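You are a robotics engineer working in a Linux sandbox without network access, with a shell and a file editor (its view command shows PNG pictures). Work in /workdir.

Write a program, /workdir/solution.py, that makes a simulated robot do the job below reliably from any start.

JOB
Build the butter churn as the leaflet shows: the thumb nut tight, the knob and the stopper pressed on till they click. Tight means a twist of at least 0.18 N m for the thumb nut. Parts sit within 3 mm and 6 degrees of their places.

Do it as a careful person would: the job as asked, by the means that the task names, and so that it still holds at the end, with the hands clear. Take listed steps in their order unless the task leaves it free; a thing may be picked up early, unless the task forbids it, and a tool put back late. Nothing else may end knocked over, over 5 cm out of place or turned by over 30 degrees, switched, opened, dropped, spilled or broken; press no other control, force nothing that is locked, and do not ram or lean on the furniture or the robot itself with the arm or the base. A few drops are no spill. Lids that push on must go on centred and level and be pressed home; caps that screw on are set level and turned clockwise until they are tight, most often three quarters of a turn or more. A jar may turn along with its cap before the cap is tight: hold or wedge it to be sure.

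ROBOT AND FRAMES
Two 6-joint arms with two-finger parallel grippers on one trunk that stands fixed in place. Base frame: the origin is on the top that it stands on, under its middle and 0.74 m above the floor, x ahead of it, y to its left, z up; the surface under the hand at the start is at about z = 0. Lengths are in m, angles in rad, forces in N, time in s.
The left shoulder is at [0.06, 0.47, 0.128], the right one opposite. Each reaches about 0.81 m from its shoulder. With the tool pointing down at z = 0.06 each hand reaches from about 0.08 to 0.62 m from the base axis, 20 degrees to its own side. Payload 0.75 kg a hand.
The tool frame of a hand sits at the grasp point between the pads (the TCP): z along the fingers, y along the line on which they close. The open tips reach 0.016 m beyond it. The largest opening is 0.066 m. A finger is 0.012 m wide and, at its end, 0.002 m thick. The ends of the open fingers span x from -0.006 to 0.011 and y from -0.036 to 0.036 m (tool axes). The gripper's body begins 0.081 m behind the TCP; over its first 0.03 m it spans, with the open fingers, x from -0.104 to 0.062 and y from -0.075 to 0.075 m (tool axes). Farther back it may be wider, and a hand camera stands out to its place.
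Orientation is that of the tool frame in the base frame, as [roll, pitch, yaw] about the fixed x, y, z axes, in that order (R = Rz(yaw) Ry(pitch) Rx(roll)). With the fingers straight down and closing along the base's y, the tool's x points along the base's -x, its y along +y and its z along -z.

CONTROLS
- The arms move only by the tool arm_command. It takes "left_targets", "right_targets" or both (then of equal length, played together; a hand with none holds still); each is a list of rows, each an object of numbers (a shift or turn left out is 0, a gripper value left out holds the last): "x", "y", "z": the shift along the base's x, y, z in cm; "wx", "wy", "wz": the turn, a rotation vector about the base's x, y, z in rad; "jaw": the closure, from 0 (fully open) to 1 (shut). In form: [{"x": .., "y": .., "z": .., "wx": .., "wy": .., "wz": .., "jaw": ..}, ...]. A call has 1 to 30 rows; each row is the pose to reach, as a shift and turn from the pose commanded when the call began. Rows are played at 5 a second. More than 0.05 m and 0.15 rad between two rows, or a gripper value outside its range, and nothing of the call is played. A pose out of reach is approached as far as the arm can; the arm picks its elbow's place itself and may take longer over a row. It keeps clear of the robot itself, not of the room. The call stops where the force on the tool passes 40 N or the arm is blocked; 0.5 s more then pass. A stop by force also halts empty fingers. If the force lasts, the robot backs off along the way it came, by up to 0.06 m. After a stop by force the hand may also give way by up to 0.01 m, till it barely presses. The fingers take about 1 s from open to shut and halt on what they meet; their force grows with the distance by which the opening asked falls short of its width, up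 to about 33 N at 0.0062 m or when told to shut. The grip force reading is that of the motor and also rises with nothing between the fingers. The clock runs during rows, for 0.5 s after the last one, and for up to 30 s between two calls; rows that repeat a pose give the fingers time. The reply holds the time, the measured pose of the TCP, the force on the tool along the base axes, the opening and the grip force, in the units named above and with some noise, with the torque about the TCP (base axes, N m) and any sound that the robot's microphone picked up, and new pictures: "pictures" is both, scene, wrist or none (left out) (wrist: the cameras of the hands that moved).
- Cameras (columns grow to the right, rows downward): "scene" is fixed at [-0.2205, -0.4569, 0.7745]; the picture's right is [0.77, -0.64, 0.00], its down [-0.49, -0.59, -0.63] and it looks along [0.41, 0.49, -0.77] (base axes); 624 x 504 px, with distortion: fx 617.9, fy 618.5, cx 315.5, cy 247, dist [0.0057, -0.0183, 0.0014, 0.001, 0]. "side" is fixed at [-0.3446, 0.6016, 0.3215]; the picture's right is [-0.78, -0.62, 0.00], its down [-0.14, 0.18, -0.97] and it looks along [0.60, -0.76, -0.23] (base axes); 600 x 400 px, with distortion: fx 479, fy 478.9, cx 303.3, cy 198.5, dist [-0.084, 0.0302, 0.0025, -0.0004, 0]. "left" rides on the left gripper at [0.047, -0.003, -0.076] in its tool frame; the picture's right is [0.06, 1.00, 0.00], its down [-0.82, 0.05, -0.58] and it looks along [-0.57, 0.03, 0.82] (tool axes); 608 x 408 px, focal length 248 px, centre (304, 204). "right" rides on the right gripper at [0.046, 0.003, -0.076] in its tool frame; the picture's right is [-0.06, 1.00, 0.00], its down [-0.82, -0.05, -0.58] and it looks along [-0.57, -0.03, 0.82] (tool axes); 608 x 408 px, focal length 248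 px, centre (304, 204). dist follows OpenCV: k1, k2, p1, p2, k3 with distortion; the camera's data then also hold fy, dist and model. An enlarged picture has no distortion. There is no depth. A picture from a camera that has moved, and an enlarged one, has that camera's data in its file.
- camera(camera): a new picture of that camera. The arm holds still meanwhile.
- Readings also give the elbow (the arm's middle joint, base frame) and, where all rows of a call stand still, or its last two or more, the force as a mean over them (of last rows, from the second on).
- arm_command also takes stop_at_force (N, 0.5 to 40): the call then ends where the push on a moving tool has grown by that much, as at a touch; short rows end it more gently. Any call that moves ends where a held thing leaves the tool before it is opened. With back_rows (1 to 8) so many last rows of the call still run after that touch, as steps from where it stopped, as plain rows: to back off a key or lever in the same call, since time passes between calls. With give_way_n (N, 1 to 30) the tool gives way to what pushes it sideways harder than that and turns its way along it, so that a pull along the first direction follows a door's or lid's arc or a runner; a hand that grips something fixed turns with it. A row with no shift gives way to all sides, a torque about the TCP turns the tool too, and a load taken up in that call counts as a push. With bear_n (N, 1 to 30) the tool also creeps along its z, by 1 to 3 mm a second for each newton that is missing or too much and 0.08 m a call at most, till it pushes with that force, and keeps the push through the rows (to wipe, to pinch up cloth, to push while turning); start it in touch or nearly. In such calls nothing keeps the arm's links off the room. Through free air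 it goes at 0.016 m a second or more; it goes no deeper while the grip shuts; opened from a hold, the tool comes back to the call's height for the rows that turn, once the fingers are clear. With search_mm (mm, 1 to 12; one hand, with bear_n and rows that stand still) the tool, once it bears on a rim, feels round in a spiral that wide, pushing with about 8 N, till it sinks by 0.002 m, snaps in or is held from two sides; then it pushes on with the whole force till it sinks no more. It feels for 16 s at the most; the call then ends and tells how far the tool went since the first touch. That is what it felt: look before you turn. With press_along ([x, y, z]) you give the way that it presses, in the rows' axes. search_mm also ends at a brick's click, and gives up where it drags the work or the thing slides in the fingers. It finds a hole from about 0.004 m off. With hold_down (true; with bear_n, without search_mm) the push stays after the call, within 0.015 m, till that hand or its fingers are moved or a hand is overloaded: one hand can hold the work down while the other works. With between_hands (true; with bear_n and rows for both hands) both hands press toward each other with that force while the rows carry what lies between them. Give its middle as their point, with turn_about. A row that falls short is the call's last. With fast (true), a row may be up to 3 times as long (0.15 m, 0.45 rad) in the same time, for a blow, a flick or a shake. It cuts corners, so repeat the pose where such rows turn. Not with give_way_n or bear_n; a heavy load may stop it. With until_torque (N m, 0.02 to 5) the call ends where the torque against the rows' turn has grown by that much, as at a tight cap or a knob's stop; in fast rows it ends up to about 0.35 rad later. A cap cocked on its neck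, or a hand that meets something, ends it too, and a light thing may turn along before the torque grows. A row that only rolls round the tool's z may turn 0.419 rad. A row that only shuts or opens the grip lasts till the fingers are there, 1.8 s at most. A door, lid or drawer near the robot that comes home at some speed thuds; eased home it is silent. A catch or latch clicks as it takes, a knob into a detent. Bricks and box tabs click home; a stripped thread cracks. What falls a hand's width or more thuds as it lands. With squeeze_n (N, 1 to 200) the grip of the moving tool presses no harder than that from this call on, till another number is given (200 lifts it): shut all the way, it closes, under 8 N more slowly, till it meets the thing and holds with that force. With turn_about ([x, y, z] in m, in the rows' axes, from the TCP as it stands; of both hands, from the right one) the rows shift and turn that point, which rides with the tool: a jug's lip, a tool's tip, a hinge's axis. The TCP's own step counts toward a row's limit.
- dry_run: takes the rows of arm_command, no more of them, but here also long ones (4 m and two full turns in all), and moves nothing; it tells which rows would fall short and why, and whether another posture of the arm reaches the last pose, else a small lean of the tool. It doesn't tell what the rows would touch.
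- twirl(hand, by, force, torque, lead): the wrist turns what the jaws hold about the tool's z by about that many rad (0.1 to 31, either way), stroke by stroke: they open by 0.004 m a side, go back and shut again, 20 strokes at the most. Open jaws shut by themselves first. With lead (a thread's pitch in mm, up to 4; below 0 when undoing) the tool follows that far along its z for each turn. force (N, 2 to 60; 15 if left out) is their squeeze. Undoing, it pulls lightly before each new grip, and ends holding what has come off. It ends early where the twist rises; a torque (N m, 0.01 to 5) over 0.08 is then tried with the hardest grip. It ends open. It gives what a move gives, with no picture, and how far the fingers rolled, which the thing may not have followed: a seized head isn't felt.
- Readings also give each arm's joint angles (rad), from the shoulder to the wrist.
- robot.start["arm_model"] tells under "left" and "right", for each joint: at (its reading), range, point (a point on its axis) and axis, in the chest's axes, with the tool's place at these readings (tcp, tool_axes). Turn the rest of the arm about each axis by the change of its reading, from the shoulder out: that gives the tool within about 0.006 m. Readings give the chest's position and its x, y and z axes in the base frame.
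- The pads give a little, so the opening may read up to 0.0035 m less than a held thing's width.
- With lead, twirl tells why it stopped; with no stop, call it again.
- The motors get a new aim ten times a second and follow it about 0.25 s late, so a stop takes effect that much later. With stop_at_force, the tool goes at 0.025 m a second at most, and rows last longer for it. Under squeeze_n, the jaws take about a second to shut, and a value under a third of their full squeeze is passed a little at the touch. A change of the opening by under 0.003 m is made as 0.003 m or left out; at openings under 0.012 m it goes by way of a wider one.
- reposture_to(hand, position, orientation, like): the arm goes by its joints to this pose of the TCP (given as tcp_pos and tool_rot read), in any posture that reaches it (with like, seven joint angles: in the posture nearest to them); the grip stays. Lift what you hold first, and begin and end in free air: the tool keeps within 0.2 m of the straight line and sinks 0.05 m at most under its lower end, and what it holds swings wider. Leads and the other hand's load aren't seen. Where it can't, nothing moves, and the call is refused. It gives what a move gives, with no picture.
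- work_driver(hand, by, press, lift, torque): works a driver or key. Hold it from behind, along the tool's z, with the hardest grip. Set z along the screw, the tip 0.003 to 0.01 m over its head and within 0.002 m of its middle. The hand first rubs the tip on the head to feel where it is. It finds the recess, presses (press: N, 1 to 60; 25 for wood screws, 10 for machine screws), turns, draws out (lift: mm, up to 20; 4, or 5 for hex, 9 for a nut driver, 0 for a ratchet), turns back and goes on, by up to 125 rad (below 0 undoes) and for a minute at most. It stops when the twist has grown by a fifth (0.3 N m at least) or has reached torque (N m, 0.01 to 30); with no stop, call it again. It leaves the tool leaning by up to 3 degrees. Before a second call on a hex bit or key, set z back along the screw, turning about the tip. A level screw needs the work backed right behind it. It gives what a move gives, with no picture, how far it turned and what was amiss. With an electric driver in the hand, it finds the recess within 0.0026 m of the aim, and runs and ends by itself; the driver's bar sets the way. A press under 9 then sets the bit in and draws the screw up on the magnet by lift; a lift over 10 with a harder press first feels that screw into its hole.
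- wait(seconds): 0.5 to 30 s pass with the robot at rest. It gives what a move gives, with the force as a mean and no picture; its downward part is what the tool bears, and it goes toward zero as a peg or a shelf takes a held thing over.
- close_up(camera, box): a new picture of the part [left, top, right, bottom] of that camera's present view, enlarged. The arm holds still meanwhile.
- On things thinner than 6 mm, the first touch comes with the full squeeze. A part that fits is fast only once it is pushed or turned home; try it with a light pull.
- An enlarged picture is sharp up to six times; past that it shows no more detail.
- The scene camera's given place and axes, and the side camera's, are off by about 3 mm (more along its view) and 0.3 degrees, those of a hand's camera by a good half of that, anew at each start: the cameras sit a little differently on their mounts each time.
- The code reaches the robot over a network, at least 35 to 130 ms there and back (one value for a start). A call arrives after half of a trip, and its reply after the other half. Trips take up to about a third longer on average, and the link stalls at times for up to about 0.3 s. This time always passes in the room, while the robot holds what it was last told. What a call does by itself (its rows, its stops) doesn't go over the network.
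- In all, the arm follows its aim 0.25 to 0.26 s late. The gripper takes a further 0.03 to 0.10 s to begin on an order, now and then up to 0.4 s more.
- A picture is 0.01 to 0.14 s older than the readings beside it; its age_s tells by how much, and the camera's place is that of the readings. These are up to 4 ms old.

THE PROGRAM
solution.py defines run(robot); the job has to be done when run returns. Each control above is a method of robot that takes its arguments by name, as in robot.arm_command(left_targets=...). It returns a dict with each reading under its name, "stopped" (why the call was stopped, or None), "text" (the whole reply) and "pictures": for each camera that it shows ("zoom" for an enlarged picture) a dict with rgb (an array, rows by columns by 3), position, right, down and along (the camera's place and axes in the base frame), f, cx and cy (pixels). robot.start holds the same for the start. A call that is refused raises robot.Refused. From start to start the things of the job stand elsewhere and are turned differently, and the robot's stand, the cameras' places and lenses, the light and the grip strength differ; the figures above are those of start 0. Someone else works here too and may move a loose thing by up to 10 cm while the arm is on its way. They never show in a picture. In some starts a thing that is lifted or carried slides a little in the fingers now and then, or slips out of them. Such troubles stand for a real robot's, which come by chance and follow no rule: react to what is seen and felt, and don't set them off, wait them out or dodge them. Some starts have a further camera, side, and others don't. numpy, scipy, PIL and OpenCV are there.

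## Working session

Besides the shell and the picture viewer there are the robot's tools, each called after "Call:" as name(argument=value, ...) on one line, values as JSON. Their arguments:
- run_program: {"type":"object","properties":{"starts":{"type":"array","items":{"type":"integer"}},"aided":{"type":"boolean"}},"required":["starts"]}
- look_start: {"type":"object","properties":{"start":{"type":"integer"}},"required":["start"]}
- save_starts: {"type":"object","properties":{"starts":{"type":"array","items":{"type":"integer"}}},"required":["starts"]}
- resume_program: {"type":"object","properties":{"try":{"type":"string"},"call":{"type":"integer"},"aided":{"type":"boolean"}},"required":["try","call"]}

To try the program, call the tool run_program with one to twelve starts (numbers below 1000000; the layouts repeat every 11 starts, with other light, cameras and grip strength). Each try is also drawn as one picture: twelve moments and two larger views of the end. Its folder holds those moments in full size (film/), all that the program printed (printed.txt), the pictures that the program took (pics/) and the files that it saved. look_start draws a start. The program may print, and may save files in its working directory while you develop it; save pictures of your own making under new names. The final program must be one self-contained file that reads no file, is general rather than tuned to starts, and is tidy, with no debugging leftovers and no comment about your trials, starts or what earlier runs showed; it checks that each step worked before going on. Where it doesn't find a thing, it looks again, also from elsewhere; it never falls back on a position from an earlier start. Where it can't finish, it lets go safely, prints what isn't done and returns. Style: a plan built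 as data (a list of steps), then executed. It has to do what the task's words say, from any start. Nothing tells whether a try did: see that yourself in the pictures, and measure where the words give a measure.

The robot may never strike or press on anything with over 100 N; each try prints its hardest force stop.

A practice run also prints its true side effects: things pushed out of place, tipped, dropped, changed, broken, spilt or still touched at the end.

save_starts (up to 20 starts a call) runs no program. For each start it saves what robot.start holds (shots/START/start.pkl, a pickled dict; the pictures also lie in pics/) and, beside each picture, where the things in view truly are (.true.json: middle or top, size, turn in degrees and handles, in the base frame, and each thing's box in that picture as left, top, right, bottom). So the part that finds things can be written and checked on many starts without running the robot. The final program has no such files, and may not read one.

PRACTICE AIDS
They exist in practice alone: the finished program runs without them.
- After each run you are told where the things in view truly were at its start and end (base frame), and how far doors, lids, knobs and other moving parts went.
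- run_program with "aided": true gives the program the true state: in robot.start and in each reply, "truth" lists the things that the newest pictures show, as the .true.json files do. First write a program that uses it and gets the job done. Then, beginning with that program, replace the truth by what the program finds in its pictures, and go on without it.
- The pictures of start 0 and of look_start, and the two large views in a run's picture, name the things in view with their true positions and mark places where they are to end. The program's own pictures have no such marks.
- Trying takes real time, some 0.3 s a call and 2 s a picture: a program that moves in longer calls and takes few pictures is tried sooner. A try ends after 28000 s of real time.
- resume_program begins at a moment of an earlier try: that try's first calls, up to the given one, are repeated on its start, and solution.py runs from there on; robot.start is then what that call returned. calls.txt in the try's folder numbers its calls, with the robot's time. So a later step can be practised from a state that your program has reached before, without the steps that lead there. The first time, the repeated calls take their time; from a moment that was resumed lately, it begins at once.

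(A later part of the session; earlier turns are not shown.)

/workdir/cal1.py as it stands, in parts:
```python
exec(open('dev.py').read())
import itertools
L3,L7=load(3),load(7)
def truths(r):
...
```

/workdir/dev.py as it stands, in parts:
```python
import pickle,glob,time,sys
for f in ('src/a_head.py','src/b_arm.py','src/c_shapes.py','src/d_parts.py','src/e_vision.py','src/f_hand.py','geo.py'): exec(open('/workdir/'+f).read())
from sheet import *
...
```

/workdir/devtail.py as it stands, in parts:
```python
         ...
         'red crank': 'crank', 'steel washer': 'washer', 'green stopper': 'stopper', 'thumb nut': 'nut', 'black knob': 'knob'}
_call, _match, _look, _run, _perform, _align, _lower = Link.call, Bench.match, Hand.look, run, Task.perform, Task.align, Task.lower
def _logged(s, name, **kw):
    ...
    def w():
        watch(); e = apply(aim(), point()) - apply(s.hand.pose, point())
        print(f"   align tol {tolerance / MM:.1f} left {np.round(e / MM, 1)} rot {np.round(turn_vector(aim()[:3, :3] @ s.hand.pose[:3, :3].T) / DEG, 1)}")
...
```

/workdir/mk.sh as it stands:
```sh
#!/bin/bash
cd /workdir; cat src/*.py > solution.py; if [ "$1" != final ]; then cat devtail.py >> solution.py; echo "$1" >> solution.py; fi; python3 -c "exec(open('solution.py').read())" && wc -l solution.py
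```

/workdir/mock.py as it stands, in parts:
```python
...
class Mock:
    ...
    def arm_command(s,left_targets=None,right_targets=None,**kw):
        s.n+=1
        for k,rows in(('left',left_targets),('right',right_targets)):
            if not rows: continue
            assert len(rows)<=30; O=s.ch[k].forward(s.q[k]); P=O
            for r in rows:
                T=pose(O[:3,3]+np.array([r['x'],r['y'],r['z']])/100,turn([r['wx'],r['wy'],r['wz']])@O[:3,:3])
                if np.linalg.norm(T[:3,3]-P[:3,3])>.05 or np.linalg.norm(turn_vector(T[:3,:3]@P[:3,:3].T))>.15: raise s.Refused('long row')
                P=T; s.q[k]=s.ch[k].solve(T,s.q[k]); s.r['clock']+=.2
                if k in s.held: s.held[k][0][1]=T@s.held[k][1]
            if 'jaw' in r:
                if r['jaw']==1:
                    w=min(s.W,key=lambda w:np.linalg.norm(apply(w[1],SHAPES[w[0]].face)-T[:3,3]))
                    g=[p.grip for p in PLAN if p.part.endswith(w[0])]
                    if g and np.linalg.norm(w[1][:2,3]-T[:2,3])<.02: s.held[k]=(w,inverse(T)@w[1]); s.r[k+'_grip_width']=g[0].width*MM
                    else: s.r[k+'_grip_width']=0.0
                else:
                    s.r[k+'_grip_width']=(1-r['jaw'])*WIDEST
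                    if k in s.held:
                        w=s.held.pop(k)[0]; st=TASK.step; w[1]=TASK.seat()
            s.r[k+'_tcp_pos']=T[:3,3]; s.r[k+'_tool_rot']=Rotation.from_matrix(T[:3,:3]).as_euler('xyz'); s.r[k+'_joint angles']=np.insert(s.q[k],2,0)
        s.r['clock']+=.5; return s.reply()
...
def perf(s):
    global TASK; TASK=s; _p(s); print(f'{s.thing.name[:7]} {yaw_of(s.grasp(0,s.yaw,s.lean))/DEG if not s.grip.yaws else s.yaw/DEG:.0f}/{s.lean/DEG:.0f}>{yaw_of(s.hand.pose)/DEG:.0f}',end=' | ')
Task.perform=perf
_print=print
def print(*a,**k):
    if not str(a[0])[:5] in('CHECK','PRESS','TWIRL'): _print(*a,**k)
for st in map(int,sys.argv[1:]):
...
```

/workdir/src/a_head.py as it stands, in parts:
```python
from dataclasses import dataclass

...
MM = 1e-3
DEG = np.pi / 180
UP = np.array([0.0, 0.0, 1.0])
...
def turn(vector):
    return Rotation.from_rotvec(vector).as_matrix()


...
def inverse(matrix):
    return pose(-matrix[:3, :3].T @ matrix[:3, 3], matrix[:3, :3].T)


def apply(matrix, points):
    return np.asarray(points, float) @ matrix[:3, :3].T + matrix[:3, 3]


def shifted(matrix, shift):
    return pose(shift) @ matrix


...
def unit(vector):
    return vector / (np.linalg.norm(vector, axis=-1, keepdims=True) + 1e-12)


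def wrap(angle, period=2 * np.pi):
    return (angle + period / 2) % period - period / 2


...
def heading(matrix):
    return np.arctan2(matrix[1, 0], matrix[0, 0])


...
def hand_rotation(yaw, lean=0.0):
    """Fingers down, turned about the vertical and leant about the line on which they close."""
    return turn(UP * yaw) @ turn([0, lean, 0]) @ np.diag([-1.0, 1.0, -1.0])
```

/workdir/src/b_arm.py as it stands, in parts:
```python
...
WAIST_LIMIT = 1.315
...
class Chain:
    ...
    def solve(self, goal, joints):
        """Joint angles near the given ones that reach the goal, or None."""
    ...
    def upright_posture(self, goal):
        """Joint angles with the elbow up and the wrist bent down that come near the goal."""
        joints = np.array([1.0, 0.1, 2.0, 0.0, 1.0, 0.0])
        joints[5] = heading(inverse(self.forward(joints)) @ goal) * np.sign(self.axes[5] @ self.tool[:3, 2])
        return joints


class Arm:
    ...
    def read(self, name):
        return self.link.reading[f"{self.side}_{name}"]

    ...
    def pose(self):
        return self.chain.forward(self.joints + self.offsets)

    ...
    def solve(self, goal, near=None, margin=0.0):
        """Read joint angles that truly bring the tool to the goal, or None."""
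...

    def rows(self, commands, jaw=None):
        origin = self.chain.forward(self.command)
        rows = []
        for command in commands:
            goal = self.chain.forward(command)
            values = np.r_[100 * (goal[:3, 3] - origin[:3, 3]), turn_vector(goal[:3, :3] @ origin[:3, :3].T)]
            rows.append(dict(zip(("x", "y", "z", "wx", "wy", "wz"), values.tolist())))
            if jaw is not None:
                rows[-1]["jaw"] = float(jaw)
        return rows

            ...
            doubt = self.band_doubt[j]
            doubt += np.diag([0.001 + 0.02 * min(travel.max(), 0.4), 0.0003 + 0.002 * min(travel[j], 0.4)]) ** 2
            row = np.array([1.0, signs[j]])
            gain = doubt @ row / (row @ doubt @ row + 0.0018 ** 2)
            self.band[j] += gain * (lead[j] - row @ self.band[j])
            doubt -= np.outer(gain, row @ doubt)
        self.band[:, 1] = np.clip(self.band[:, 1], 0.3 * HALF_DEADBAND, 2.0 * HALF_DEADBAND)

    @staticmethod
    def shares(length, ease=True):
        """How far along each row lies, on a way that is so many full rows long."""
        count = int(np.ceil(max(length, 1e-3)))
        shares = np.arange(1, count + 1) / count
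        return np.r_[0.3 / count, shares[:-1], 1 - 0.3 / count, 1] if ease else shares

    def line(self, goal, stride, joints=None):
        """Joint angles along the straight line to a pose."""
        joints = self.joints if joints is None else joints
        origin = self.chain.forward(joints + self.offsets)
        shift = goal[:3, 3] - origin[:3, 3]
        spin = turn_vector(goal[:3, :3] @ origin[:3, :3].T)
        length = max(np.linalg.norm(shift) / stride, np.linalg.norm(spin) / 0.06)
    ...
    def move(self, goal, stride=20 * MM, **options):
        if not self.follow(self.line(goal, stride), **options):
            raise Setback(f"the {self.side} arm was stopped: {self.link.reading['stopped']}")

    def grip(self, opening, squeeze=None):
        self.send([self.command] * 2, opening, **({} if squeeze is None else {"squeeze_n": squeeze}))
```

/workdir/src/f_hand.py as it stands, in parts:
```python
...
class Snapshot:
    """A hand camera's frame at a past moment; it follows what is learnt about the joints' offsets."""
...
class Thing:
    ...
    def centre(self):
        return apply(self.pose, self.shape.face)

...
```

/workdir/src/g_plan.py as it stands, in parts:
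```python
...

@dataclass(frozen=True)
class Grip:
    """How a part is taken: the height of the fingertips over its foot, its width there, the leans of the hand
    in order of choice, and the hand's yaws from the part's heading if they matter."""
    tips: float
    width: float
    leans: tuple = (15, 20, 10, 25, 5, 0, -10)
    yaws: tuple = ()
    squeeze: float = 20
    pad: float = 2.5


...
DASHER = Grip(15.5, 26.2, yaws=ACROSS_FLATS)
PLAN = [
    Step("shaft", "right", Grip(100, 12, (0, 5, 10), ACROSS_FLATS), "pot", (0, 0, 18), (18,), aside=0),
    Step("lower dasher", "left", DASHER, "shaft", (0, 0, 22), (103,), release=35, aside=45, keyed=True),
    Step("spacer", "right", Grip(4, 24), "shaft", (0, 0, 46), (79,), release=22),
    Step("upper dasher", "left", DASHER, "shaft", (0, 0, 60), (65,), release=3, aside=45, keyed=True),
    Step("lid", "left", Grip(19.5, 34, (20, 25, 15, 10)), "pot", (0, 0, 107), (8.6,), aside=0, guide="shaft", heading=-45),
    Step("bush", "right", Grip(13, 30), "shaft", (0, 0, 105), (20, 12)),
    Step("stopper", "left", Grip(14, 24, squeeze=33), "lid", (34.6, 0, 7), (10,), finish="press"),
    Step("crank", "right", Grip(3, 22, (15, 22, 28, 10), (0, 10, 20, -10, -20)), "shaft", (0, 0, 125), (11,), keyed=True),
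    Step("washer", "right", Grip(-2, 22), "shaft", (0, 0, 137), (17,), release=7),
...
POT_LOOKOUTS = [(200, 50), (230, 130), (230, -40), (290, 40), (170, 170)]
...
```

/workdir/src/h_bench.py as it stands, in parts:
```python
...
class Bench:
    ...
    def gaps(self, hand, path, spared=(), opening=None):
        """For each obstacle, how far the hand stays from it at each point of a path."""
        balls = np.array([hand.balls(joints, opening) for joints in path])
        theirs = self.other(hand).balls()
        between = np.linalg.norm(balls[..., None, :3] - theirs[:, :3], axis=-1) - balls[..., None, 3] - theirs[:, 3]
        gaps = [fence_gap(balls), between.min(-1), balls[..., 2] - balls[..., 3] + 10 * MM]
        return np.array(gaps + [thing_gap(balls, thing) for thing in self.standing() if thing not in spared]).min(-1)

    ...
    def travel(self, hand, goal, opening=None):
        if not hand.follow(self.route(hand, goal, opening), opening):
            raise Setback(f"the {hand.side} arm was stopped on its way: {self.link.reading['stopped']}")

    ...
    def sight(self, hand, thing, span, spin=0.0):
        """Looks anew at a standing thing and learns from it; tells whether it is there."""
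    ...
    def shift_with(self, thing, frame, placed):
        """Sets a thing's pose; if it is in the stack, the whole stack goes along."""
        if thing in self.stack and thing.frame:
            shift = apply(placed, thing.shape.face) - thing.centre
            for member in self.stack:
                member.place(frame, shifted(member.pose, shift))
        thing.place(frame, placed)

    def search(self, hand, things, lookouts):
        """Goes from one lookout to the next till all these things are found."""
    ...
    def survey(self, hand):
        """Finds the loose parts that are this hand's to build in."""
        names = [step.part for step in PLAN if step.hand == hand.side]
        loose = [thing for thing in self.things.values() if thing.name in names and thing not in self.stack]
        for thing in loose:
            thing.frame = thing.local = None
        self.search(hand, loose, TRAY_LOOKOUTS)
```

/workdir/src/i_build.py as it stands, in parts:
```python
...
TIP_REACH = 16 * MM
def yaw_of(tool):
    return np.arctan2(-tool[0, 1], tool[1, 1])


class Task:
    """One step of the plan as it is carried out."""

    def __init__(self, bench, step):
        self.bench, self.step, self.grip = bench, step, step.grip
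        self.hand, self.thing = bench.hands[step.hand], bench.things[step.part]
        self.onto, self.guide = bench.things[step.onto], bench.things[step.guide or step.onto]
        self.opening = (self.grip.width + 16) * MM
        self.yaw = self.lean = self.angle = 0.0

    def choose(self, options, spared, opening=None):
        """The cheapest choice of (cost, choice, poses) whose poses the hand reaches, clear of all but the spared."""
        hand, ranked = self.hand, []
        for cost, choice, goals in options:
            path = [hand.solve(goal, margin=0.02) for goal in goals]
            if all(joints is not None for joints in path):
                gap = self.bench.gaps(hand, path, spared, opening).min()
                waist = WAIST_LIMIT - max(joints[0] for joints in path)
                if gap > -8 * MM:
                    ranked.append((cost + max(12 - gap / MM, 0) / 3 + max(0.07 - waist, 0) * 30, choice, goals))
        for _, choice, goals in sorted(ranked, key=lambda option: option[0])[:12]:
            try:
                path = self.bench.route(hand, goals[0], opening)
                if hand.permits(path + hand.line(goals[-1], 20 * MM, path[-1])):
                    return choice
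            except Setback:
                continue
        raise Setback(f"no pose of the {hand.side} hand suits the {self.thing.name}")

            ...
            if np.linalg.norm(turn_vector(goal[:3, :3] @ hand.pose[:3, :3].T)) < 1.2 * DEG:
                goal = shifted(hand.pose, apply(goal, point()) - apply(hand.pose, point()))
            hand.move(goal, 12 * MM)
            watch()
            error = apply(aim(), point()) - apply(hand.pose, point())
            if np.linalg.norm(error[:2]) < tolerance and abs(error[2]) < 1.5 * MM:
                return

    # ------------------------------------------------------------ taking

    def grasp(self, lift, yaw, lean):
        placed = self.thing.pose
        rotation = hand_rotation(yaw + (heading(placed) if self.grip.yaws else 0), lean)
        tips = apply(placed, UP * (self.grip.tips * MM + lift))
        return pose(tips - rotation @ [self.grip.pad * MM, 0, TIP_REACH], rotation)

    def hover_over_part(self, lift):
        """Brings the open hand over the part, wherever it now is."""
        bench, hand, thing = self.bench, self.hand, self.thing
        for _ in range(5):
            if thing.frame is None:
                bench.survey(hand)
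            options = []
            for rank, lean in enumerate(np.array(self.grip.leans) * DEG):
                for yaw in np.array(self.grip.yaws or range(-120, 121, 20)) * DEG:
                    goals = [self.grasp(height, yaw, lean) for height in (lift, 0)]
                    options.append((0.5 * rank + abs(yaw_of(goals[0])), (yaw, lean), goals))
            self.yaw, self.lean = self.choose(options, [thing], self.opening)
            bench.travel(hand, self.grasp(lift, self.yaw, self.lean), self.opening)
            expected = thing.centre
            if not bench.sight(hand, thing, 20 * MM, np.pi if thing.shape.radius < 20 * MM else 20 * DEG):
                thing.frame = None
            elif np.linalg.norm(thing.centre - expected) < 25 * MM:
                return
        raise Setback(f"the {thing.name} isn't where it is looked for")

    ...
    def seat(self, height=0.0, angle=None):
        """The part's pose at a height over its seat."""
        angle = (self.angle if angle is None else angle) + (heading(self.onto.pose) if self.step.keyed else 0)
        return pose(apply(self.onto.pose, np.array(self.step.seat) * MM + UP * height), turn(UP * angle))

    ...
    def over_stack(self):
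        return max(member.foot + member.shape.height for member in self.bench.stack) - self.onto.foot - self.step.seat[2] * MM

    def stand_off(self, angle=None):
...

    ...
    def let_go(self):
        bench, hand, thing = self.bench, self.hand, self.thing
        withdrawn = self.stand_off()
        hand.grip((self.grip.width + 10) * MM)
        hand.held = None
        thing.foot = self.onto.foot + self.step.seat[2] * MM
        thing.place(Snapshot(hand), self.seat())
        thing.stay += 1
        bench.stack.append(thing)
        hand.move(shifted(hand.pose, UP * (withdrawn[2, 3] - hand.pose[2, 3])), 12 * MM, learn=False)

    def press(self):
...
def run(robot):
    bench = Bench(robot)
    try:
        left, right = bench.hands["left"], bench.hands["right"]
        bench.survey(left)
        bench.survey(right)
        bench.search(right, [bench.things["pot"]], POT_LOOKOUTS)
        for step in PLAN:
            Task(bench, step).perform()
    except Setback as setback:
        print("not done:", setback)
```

```bash
cd /workdir && cat > /tmp/dbg.py <<'E'
src=open('mock.py').read().split("for st in map")[0]; exec(src)
_c=Task.choose
def ch(s,options,spared,opening=None):
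    if s.hand.held and s.thing.name in sys.argv[2].split(','):
        for cost,choice,goals in options[::1 if len(options)<8 else 2]:
            path=[s.hand.solve(g,margin=.02) for g in goals]
            print('\n',round(yaw_of(goals[0])/DEG),[None if p is None else round(p[0],2) for p in path],end=' ')
            if all(p is not None for p in path): print((s.bench.gaps(s.hand,path,spared).min(1)*1e3).round()[:3],(s.bench.gaps(s.hand,path,spared).min(1)*1e3).round()[3:].min(),end='')
            else: print(np.round(s.hand.chain.solve(goals[0],s.hand.chain.upright_posture(goals[0])),2),end='')
        if s.thing.name==sys.argv[2].split(',')[-1]: sys.exit()
    return _c(s,options,spared,opening)
Task.choose=ch
M=Mock(int(sys.argv[1])); run(M)
E
python3 /tmp/dbg.py 0 "lower dasher"; python3 /tmp/dbg.py 1 "stopper"
```

```text
shaft 90/0>0 | 
 0 [None, np.float64(1.21), np.float64(1.21)] shaft 30/0>-0 | lower d 90/15>60 | spacer -60/15>-2 | upper d 30/15>60 | lid -0/20>41 | bush -0/15>-2 | 
 106 [None, None, None] [1.29 0.4  1.06 0.   1.42 3.14]
 136 [None, None, None] [ 1.37  0.46  0.97 -0.15  1.5  -2.54]
 166 [None, None, None] [ 1.43  0.64  0.65 -0.25  1.75 -2.02]
 -164 [None, None, None] Traceback (most recent call last):
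  File "/tmp/dbg.py", line 13, in <module>
    M=Mock(int(sys.argv[1])); run(M)
                              ~~~^^^
  File "src/i_build.py", line 264, in run
    Task(bench, step).perform()
    ~~~~~~~~~~~~~~~~~~~~~~~~~^^
  File "<string>", line 60, in perf
  File "src/i_build.py", line 252, in perform
    self.build_in()
    ~~~~~~~~~~~~~^^
  File "src/i_build.py", line 228, in build_in
    self.hover_over_stack()
    ~~~~~~~~~~~~~~~~~~~~~^^
  File "src/i_build.py", line 160, in hover_over_stack
    self.choose_angle()
    ~~~~~~~~~~~~~~~~~^^
  File "src/i_build.py", line 141, in choose_angle
    self.angle = self.choose(options, spared)
                 ~~~~~~~~~~~^^^^^^^^^^^^^^^^^
  File "/tmp/dbg.py", line 9, in ch
    else: print(np.round(s.hand.chain.solve(goals[0],s.hand.chain.upright_posture(goals[0])),2),end='')
                ~~~~~~~~^^^^^^^^^^^^^^^^^^^^^^^^^^^^^^^^^^^^^^^^^^^^^^^^^^^^^^^^^^^^^^^^^^^^^^^
    return _wrapfunc(a, 'round', decimals=decimals, out=out)
    return _wrapit(obj, method, *args, **kwds)
    result = getattr(arr, method)(*args, **kwds)
TypeError: unsupported operand type(s) for *: 'NoneType' and 'float'
Traceback (most recent call last):
  File "/tmp/dbg.py", line 13, in <module>
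    M=Mock(int(sys.argv[1])); run(M)
                              ~~~^^^
  File "src/i_build.py", line 264, in run
    Task(bench, step).perform()
    ~~~~~~~~~~~~~~~~~~~~~~~~~^^
  File "<string>", line 60, in perf
  File "src/i_build.py", line 252, in perform
    self.build_in()
    ~~~~~~~~~~~~~^^
  File "src/i_build.py", line 228, in build_in
    self.hover_over_stack()
    ~~~~~~~~~~~~~~~~~~~~~^^
  File "src/i_build.py", line 160, in hover_over_stack
    self.choose_angle()
    ~~~~~~~~~~~~~~~~~^^
  File "src/i_build.py", line 141, in choose_angle
    self.angle = self.choose(options, spared)
                 ~~~~~~~~~~~^^^^^^^^^^^^^^^^^
  File "/tmp/dbg.py", line 9, in ch
    else: print(np.round(s.hand.chain.solve(goals[0],s.hand.chain.upright_posture(goals[0])),2),end='')
                ~~~~~~~~^^^^^^^^^^^^^^^^^^^^^^^^^^^^^^^^^^^^^^^^^^^^^^^^^^^^^^^^^^^^^^^^^^^^^^^
TypeError: unsupported operand type(s) for *: 'NoneType' and 'float'
```

```bash
cd /workdir && python3 - <<'E'
s=open('src/g_plan.py').read()
s=s.replace('''    in order of choice, and the hand's yaws from the part's heading if they matter."""''','''    in order of choice, and, if they matter, the hand's possible yaws and its best one from the part's heading."""''')
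s=s.replace('''    squeeze: float = 20
''','''    facing: float = None
    squeeze: float = 20
''')
s=s.replace("leans: tuple = (15, 20, 10, 25, 5, 0, -10)","leans: tuple = (18, 24, 12, 6, 0, -10)")
s=s.replace('''Grip(19.5, 34, (20, 25, 15, 10)), "pot", (0, 0, 107), (8.6,), aside=0, guide="shaft", heading=-45)''','''Grip(19.5, 34, (20, 25, 15), tuple(range(0, 360, 10)), 50), "pot", (0, 0, 107), (8.6,), aside=0,
         guide="shaft", heading=45)''')
s=s.replace("(0, 10, 20, -10, -20))","(-20, -10, 0, 10, 20), 5)")
open('src/g_plan.py','w').write(s)
s=open('src/i_build.py').read()
s=s.replace('''                waist = WAIST_LIMIT - max(joints[0] for joints in path)
                if gap > -8 * MM:
                    ranked.append((cost + max(12 - gap / MM, 0) / 3 + max(0.07 - waist, 0) * 30, choice, goals))
''','''                if gap > -8 * MM:
                    ranked.append((cost + max(12 - gap / MM, 0) / 3 + max(map(hand.strain, path)), choice, goals))
''')
s=s.replace('''                    options.append((0.5 * rank + abs(yaw_of(goals[0])), (yaw, lean), goals))
''','''                    twist = yaw_of(goals[0]) if self.grip.facing is None else wrap(yaw - self.grip.facing * DEG)
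                    options.append((0.5 * rank + abs(twist), (yaw, lean), goals))
''')
s=s.replace('''        withdrawn = self.stand_off()
''','').replace('''        hand.move(shifted(hand.pose, UP * (withdrawn[2, 3] - hand.pose[2, 3])), 12 * MM, learn=False)
''','''        rise = self.over_stack() + self.seat()[2, 3] + 12 * MM - apply(hand.pose, UP * TIP_REACH)[2]
        hand.move(shifted(hand.pose, UP * rise), 12 * MM, learn=False)
''')
open('src/i_build.py','w').write(s)
s=open('src/b_arm.py').read()
s=s.replace('''    def rows(self, commands''','''    @staticmethod
    def strain(joints):
        """A cost that grows as the waist nears its limit or the elbow straightens."""
        return 30 * max(joints[0] - WAIST_LIMIT + 0.07, 0) + 5 * max(0.65 - joints[2], 0)

    def rows(self, commands''')
open('src/b_arm.py','w').write(s)
s=open('mock.py').read()
s=s.replace("print(f'{s.thing.name[:7]} {yaw_of(s.grasp(0,s.yaw,s.lean))/DEG if not s.grip.yaws else s.yaw/DEG:.0f}/{s.lean/DEG:.0f}>{yaw_of(s.hand.pose)/DEG:.0f}',end=' | ')","print(f'{s.thing.name[:7]} {s.g0/DEG:.0f}/{s.lean/DEG:.0f}>{yaw_of(s.hand.pose)/DEG:.0f}'+(f' h{heading(s.thing.pose)/DEG:.0f}' if s.thing.name in('lid','crank') else ''),end='|')")
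s=s.replace("Task.perform=perf","Task.perform=perf\n_t=Task.take\ndef tk(s): _t(s); s.g0=yaw_of(s.hand.pose)\nTask.take=tk")
open('mock.py','w').write(s)
E
(python3 mock.py 0 1 2 3 4 5 2>&1 | tail -30) > /tmp/m1 & python3 mock.py 6 7 8 9 10 2>&1 | tail -30; wait; cat /tmp/m1
```

```text
6 12: shaft -29/0>0|lower d 31/18>60|spacer -60/18>-1|upper d -29/18>60|lid -39/20>80 h30|bush 0/18>-1|stopper -0/18>29|crank -69/28>-10 h-30|washer 0/18>-1|nut -40/0>4|knob -20/18>-6|clock 280 pics 135 cpu 8
7 12: shaft 27/0>-0|lower d 30/18>60|spacer -60/18>3|upper d -30/12>60|lid -40/20>80 h30|bush -0/18>3|stopper 0/18>45|crank -73/28>-10 h-30|washer -0/18>3|nut -40/0>-7|knob -20/18>-2|clock 276 pics 129 cpu 8
8 12: not done: no pose of the right hand suits the shaft
clock 22 pics 19 cpu 0
9 12: shaft -28/0>-0|lower d 28/18>60|spacer -60/18>-2|upper d -32/18>60|lid -42/20>80 h30|bush -0/18>-2|stopper 0/18>32|crank -68/28>-10 h-30|washer -0/18>-2|nut -40/0>3|knob -20/18>-7|clock 274 pics 129 cpu 8
10 12: shaft -29/0>-0|lower d 29/18>60|spacer -60/18>-1|upper d 29/18>60|lid -41/20>65 h15|bush -0/18>-1|stopper -0/18>31|crank -69/22>-70 h-90|washer -0/18>-1|nut -40/0>4|knob -40/18>4|clock 273 pics 126 cpu 8
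0 12: shaft 29/0>0|lower d 28/18>60|spacer -60/18>1|upper d 28/18>60|lid -32/20>75 h15|bush 0/18>1|stopper 20/18>22|crank -71/28>-70 h-90|washer 0/18>1|nut -40/0>6|knob -0/18>0|clock 271 pics 126 cpu 8
1 12: shaft -28/0>-0|lower d 34/18>60|spacer -60/18>-2|upper d 34/18>60|lid -36/20>80 h30|bush -0/18>-2|stopper 20/18>31|crank -68/28>-10 h-30|washer -0/18>-2|nut -40/0>3|knob 0/18>-1|clock 271 pics 126 cpu 8
2 12: shaft -30/0>0|lower d 25/18>60|spacer -60/18>-0|upper d 25/18>60|lid -45/20>80 h30|bush -0/18>-0|stopper 20/18>40|crank -70/22>-10 h-30|washer -0/18>-0|nut -40/0>5|knob -20/18>-5|clock 273 pics 130 cpu 8
3 12: not done: no pose of the right hand suits the shaft
clock 22 pics 19 cpu 0
4 12: shaft 28/0>-0|lower d 31/18>60|spacer -60/18>2|upper d -29/12>60|lid -39/20>80 h30|bush -0/18>2|stopper 0/18>29|crank -72/28>-10 h-30|washer -0/18>2|nut -40/0>7|knob -20/18>-3|clock 276 pics 129 cpu 7
5 12: shaft 28/0>0|lower d 30/18>60|spacer -80/18>-3|upper d -30/12>60|lid -40/20>80 h30|bush 0/18>2|stopper 20/18>35|crank -72/22>-10 h-30|washer 0/18>2|nut -40/0>7|knob -20/18>-4|clock 276 pics 126 cpu 7
```

```bash
cd /workdir && cat > /tmp/dbg.py <<'E'
src=open('mock.py').read().split("for st in map")[0]; exec(src)
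_c=Task.choose
def ch(s,options,spared,opening=None):
    if s.thing.name==sys.argv[2] and bool(s.hand.held)==bool(int(sys.argv[3])):
        for cost,choice,goals in options[:7]:
            path=[s.hand.solve(g,margin=.02) for g in goals]
            print('\n',round(yaw_of(goals[0])/DEG),goals[0][:3,3],[None if p is None else p.round(2).tolist() for p in path][0],end=' ')
            if all(p is not None for p in path): print((s.bench.gaps(s.hand,path,spared).min(1)*1e3).round()[:3],(s.bench.gaps(s.hand,path,spared).min(1)*1e3).round()[3:].min(),end='')
            else: print(s.hand.chain.solve(goals[0],s.hand.chain.upright_posture(goals[0])),end='')
        sys.exit()
    return _c(s,options,spared,opening)
Task.choose=ch
M=Mock(int(sys.argv[1])); run(M)
E
python3 /tmp/dbg.py 3 shaft 0;python3 /tmp/dbg.py 3 shaft 1
```

```text
 -35 [ 0.257 -0.328  0.204] [0.62, -0.38, 2.03, 0.0, 1.49, 1.23] [ 79. 488. 113.] 98.0
 25 [ 0.257 -0.326  0.204] [0.63, -0.37, 2.03, 0.0, 1.49, 0.19] [ 73. 478. 113.] 84.0
 85 [ 0.255 -0.325  0.204] [0.64, -0.38, 2.03, -0.0, 1.49, -0.84] [ 77. 442. 113.] 90.0
 145 [ 0.253 -0.326  0.204] [0.64, -0.39, 2.04, -0.0, 1.49, -1.89] [ 92. 478. 113.] 99.0
 -155 [ 0.253 -0.328  0.204] [0.64, -0.39, 2.04, -0.0, 1.49, -2.94] [ 97. 480. 113.] 84.0
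 -95 [ 0.255 -0.329  0.204] [0.63, -0.39, 2.04, 0.0, 1.49, 2.28] [ 78. 489. 113.] 89.0
 -35 [ 0.258 -0.329  0.204] [0.55, -0.36, 2.02, 0.08, 1.52, 1.16] [ 69. 495. 113.] 99.0
 90 [ 0.17  -0.041  0.254] None [ 1.32   0.31   1.066 -0.     1.766 -0.252]
 105 [ 0.169 -0.042  0.254] None [ 1.321  0.309  1.067 -0.     1.766 -0.512]
 120 [ 0.169 -0.042  0.254] None [ 1.322  0.308  1.07  -0.001  1.765 -0.773]
 135 [ 0.168 -0.042  0.254] None [ 1.323  0.305  1.073 -0.001  1.763 -1.034]
 150 [ 0.168 -0.043  0.254] None [ 1.324  0.303  1.077 -0.001  1.762 -1.295]
 165 [ 0.168 -0.043  0.254] None [ 1.324  0.3    1.081 -0.001  1.76  -1.557]
 -180 [ 0.167 -0.044  0.254] None [ 1.324  0.297  1.086 -0.001  1.759 -1.819]
```

```bash
cd /workdir && python3 - <<'E'
s=open('src/g_plan.py').read()
s=s.replace('''@dataclass(frozen=True)
class Step:''','''@dataclass(frozen=True)
class Shift:
    """The pot is slid by its rim, if need be, to within the x and y where both hands reach it well."""
    part: str
    hand: str
    low: tuple
    high: tuple


@dataclass(frozen=True)
class Step:''').replace('''PLAN = [
''','''PLAN = [
    Shift("pot", "right", (193, -66), (232, -5)),
''')
open('src/g_plan.py','w').write(s)
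s=open('src/i_build.py').read()
a=s.index('class Task:'); b=s.index('    def choose(')
s=s[:a]+'''class Task:
    """One step of the plan as it is carried out."""

    def __init__(self, bench, step):
        self.bench, self.step = bench, step
        self.hand, self.thing = bench.hands[step.hand], bench.things[step.part]

'''+s[b:]
s=s.replace('''    # ------------------------------------------------------------ taking
''','''
class Shifting(Task):
    OPENING = 28 * MM

    def pinch(self, angle, side, lean, shift):
        rotation = hand_rotation(angle + side * 90 * DEG, lean)
        tips = self.thing.centre + turn(UP * angle)[:, 0] * self.thing.shape.face_radii.mean() - UP * 14 * MM + shift
        return pose(tips - rotation @ [3 * MM, 0, TIP_REACH], rotation)

    def way(self, margin):
        """The shift that brings the pot so far inside its limits."""
        place, low, high = self.thing.centre[:2], np.array(self.step.low) * MM, np.array(self.step.high) * MM
        return np.r_[np.where((place < low) | (place > high), np.clip(place, low + margin, high - margin) - place, 0), 0]

    def slide(self):
        bench, hand, pot = self.bench, self.hand, self.thing
        way, options = self.way(10 * MM), []
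        for choice in itertools.product(np.arange(0, 360, 30) * DEG, (1, -1), (0, 12 * DEG)):
            goals = [self.pinch(*choice, shift) for shift in (UP * 80 * MM, 0, way)]
            options.append((2 * abs(unit(way) @ goals[0][:3, 0]) + 0.3 * abs(yaw_of(goals[0])) + choice[2], choice, goals))
        choice = self.choose(options, bench.stack, self.OPENING)
        bench.travel(hand, self.pinch(*choice, UP * 80 * MM), self.OPENING)
        expected = pot.centre
        if not bench.sight(hand, pot, 20 * MM) or np.linalg.norm(pot.centre - expected) > 15 * MM:
            return
        hand.move(self.pinch(*choice, 0), 12 * MM)
        hand.grip(0, 25)
        if hand.opening < 6 * MM:
            hand.move(shifted(hand.pose, way), 4 * MM, learn=False)
            bench.shift_with(pot, Snapshot(hand), shifted(pot.pose, way))
            pot.stay += 1
        hand.grip(self.OPENING)
        hand.move(shifted(hand.pose, UP * 80 * MM), 15 * MM)

    def perform(self):
        for _ in range(4):
            self.bench.search(self.hand, [self.thing], POT_LOOKOUTS)
            if not self.way(0).any():
                return
            self.slide()


class Fitting(Task):
    def __init__(self, bench, step):
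        super().__init__(bench, step)
        self.onto, self.guide = bench.things[step.onto], bench.things[step.guide or step.onto]
        self.grip, self.opening = step.grip, (step.grip.width + 16) * MM
        self.yaw = self.lean = self.angle = 0.0

    # ------------------------------------------------------------ taking
''')
s=s.replace('''        bench.search(right, [bench.things["pot"]], POT_LOOKOUTS)
''','').replace("            Task(bench, step).perform()","            (Shifting if isinstance(step, Shift) else Fitting)(bench, step).perform()")
open('src/i_build.py','w').write(s)
s=open('src/a_head.py').read().replace('from dataclasses','import itertools\nfrom dataclasses'); open('src/a_head.py','w').write(s)
s=open('src/h_bench.py').read().replace("if step.hand == hand.side]","if step.hand == hand.side and isinstance(step, Step)]"); open('src/h_bench.py','w').write(s)
s=open('mock.py').read().replace('Task.','Fitting.').replace("if p.part.endswith(w[0])]","if p.part.endswith(w[0]) and w[0]!='pot']").replace("                    else: s.r[k+'_grip_width']=0.0","                    else:\n                        s.r[k+'_grip_width']=0.0\n                        if w[0]=='pot': s.held[k]=(w,inverse(T)@w[1]); print('drag yaw',round(yaw_of(T)/DEG),end=' ')").replace("st=TASK.step; w[1]=TASK.seat()","w[1]=w[1] if w[0]=='pot' else TASK.seat()")
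open('mock.py','w').write(s)
s=open('devtail.py').read().replace('Task.perform','Fitting.perform').replace('Task.lower','Fitting.lower'); open('devtail.py','w').write(s)
E
(python3 mock.py 3 2 2>&1 | tail -30) > /tmp/m1 & python3 mock.py 8 10 2>&1 | tail -30; wait; cat /tmp/m1; ./mk.sh "PLAN = PLAN[:4]"
```

```text
8 12: drag yaw 90 shaft 28/0>-0|lower d -30/18>60|spacer -60/18>2|upper d -30/18>60|lid -30/20>90 h30|bush -0/18>2|stopper 0/18>30|crank -72/28>-10 h-30|washer -0/18>2|nut -40/0>7|knob -20/18>-3|clock 292 pics 129 cpu 8
10 12: drag yaw 90 shaft -29/0>0|lower d 29/18>60|spacer -60/18>-1|upper d 29/18>60|lid -41/20>80 h30|bush 0/18>-1|stopper -0/18>46|crank -69/22>-10 h-30|washer 0/18>-1|nut -40/0>4|knob -40/18>4|clock 289 pics 129 cpu 8
3 12: drag yaw 90 shaft 25/0>-0|lower d 29/18>60|spacer -60/18>5|upper d 29/18>60|lid -41/20>80 h30|bush -0/18>5|stopper 0/18>31|crank -75/28>-10 h-30|washer 0/18>5|nut 40/0>0|knob -0/18>5|clock 290 pics 129 cpu 8
2 12: shaft -30/0>0|lower d 25/18>60|spacer -60/18>-0|upper d 25/18>60|lid -45/20>80 h30|bush -0/18>-0|stopper 20/18>40|crank -70/22>-10 h-30|washer -0/18>-0|nut -40/0>5|knob -20/18>-5|clock 273 pics 130 cpu 8
1453 solution.py
```

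```bash
cd /workdir && ./mk.sh ""
```

```text
1453 solution.py
```

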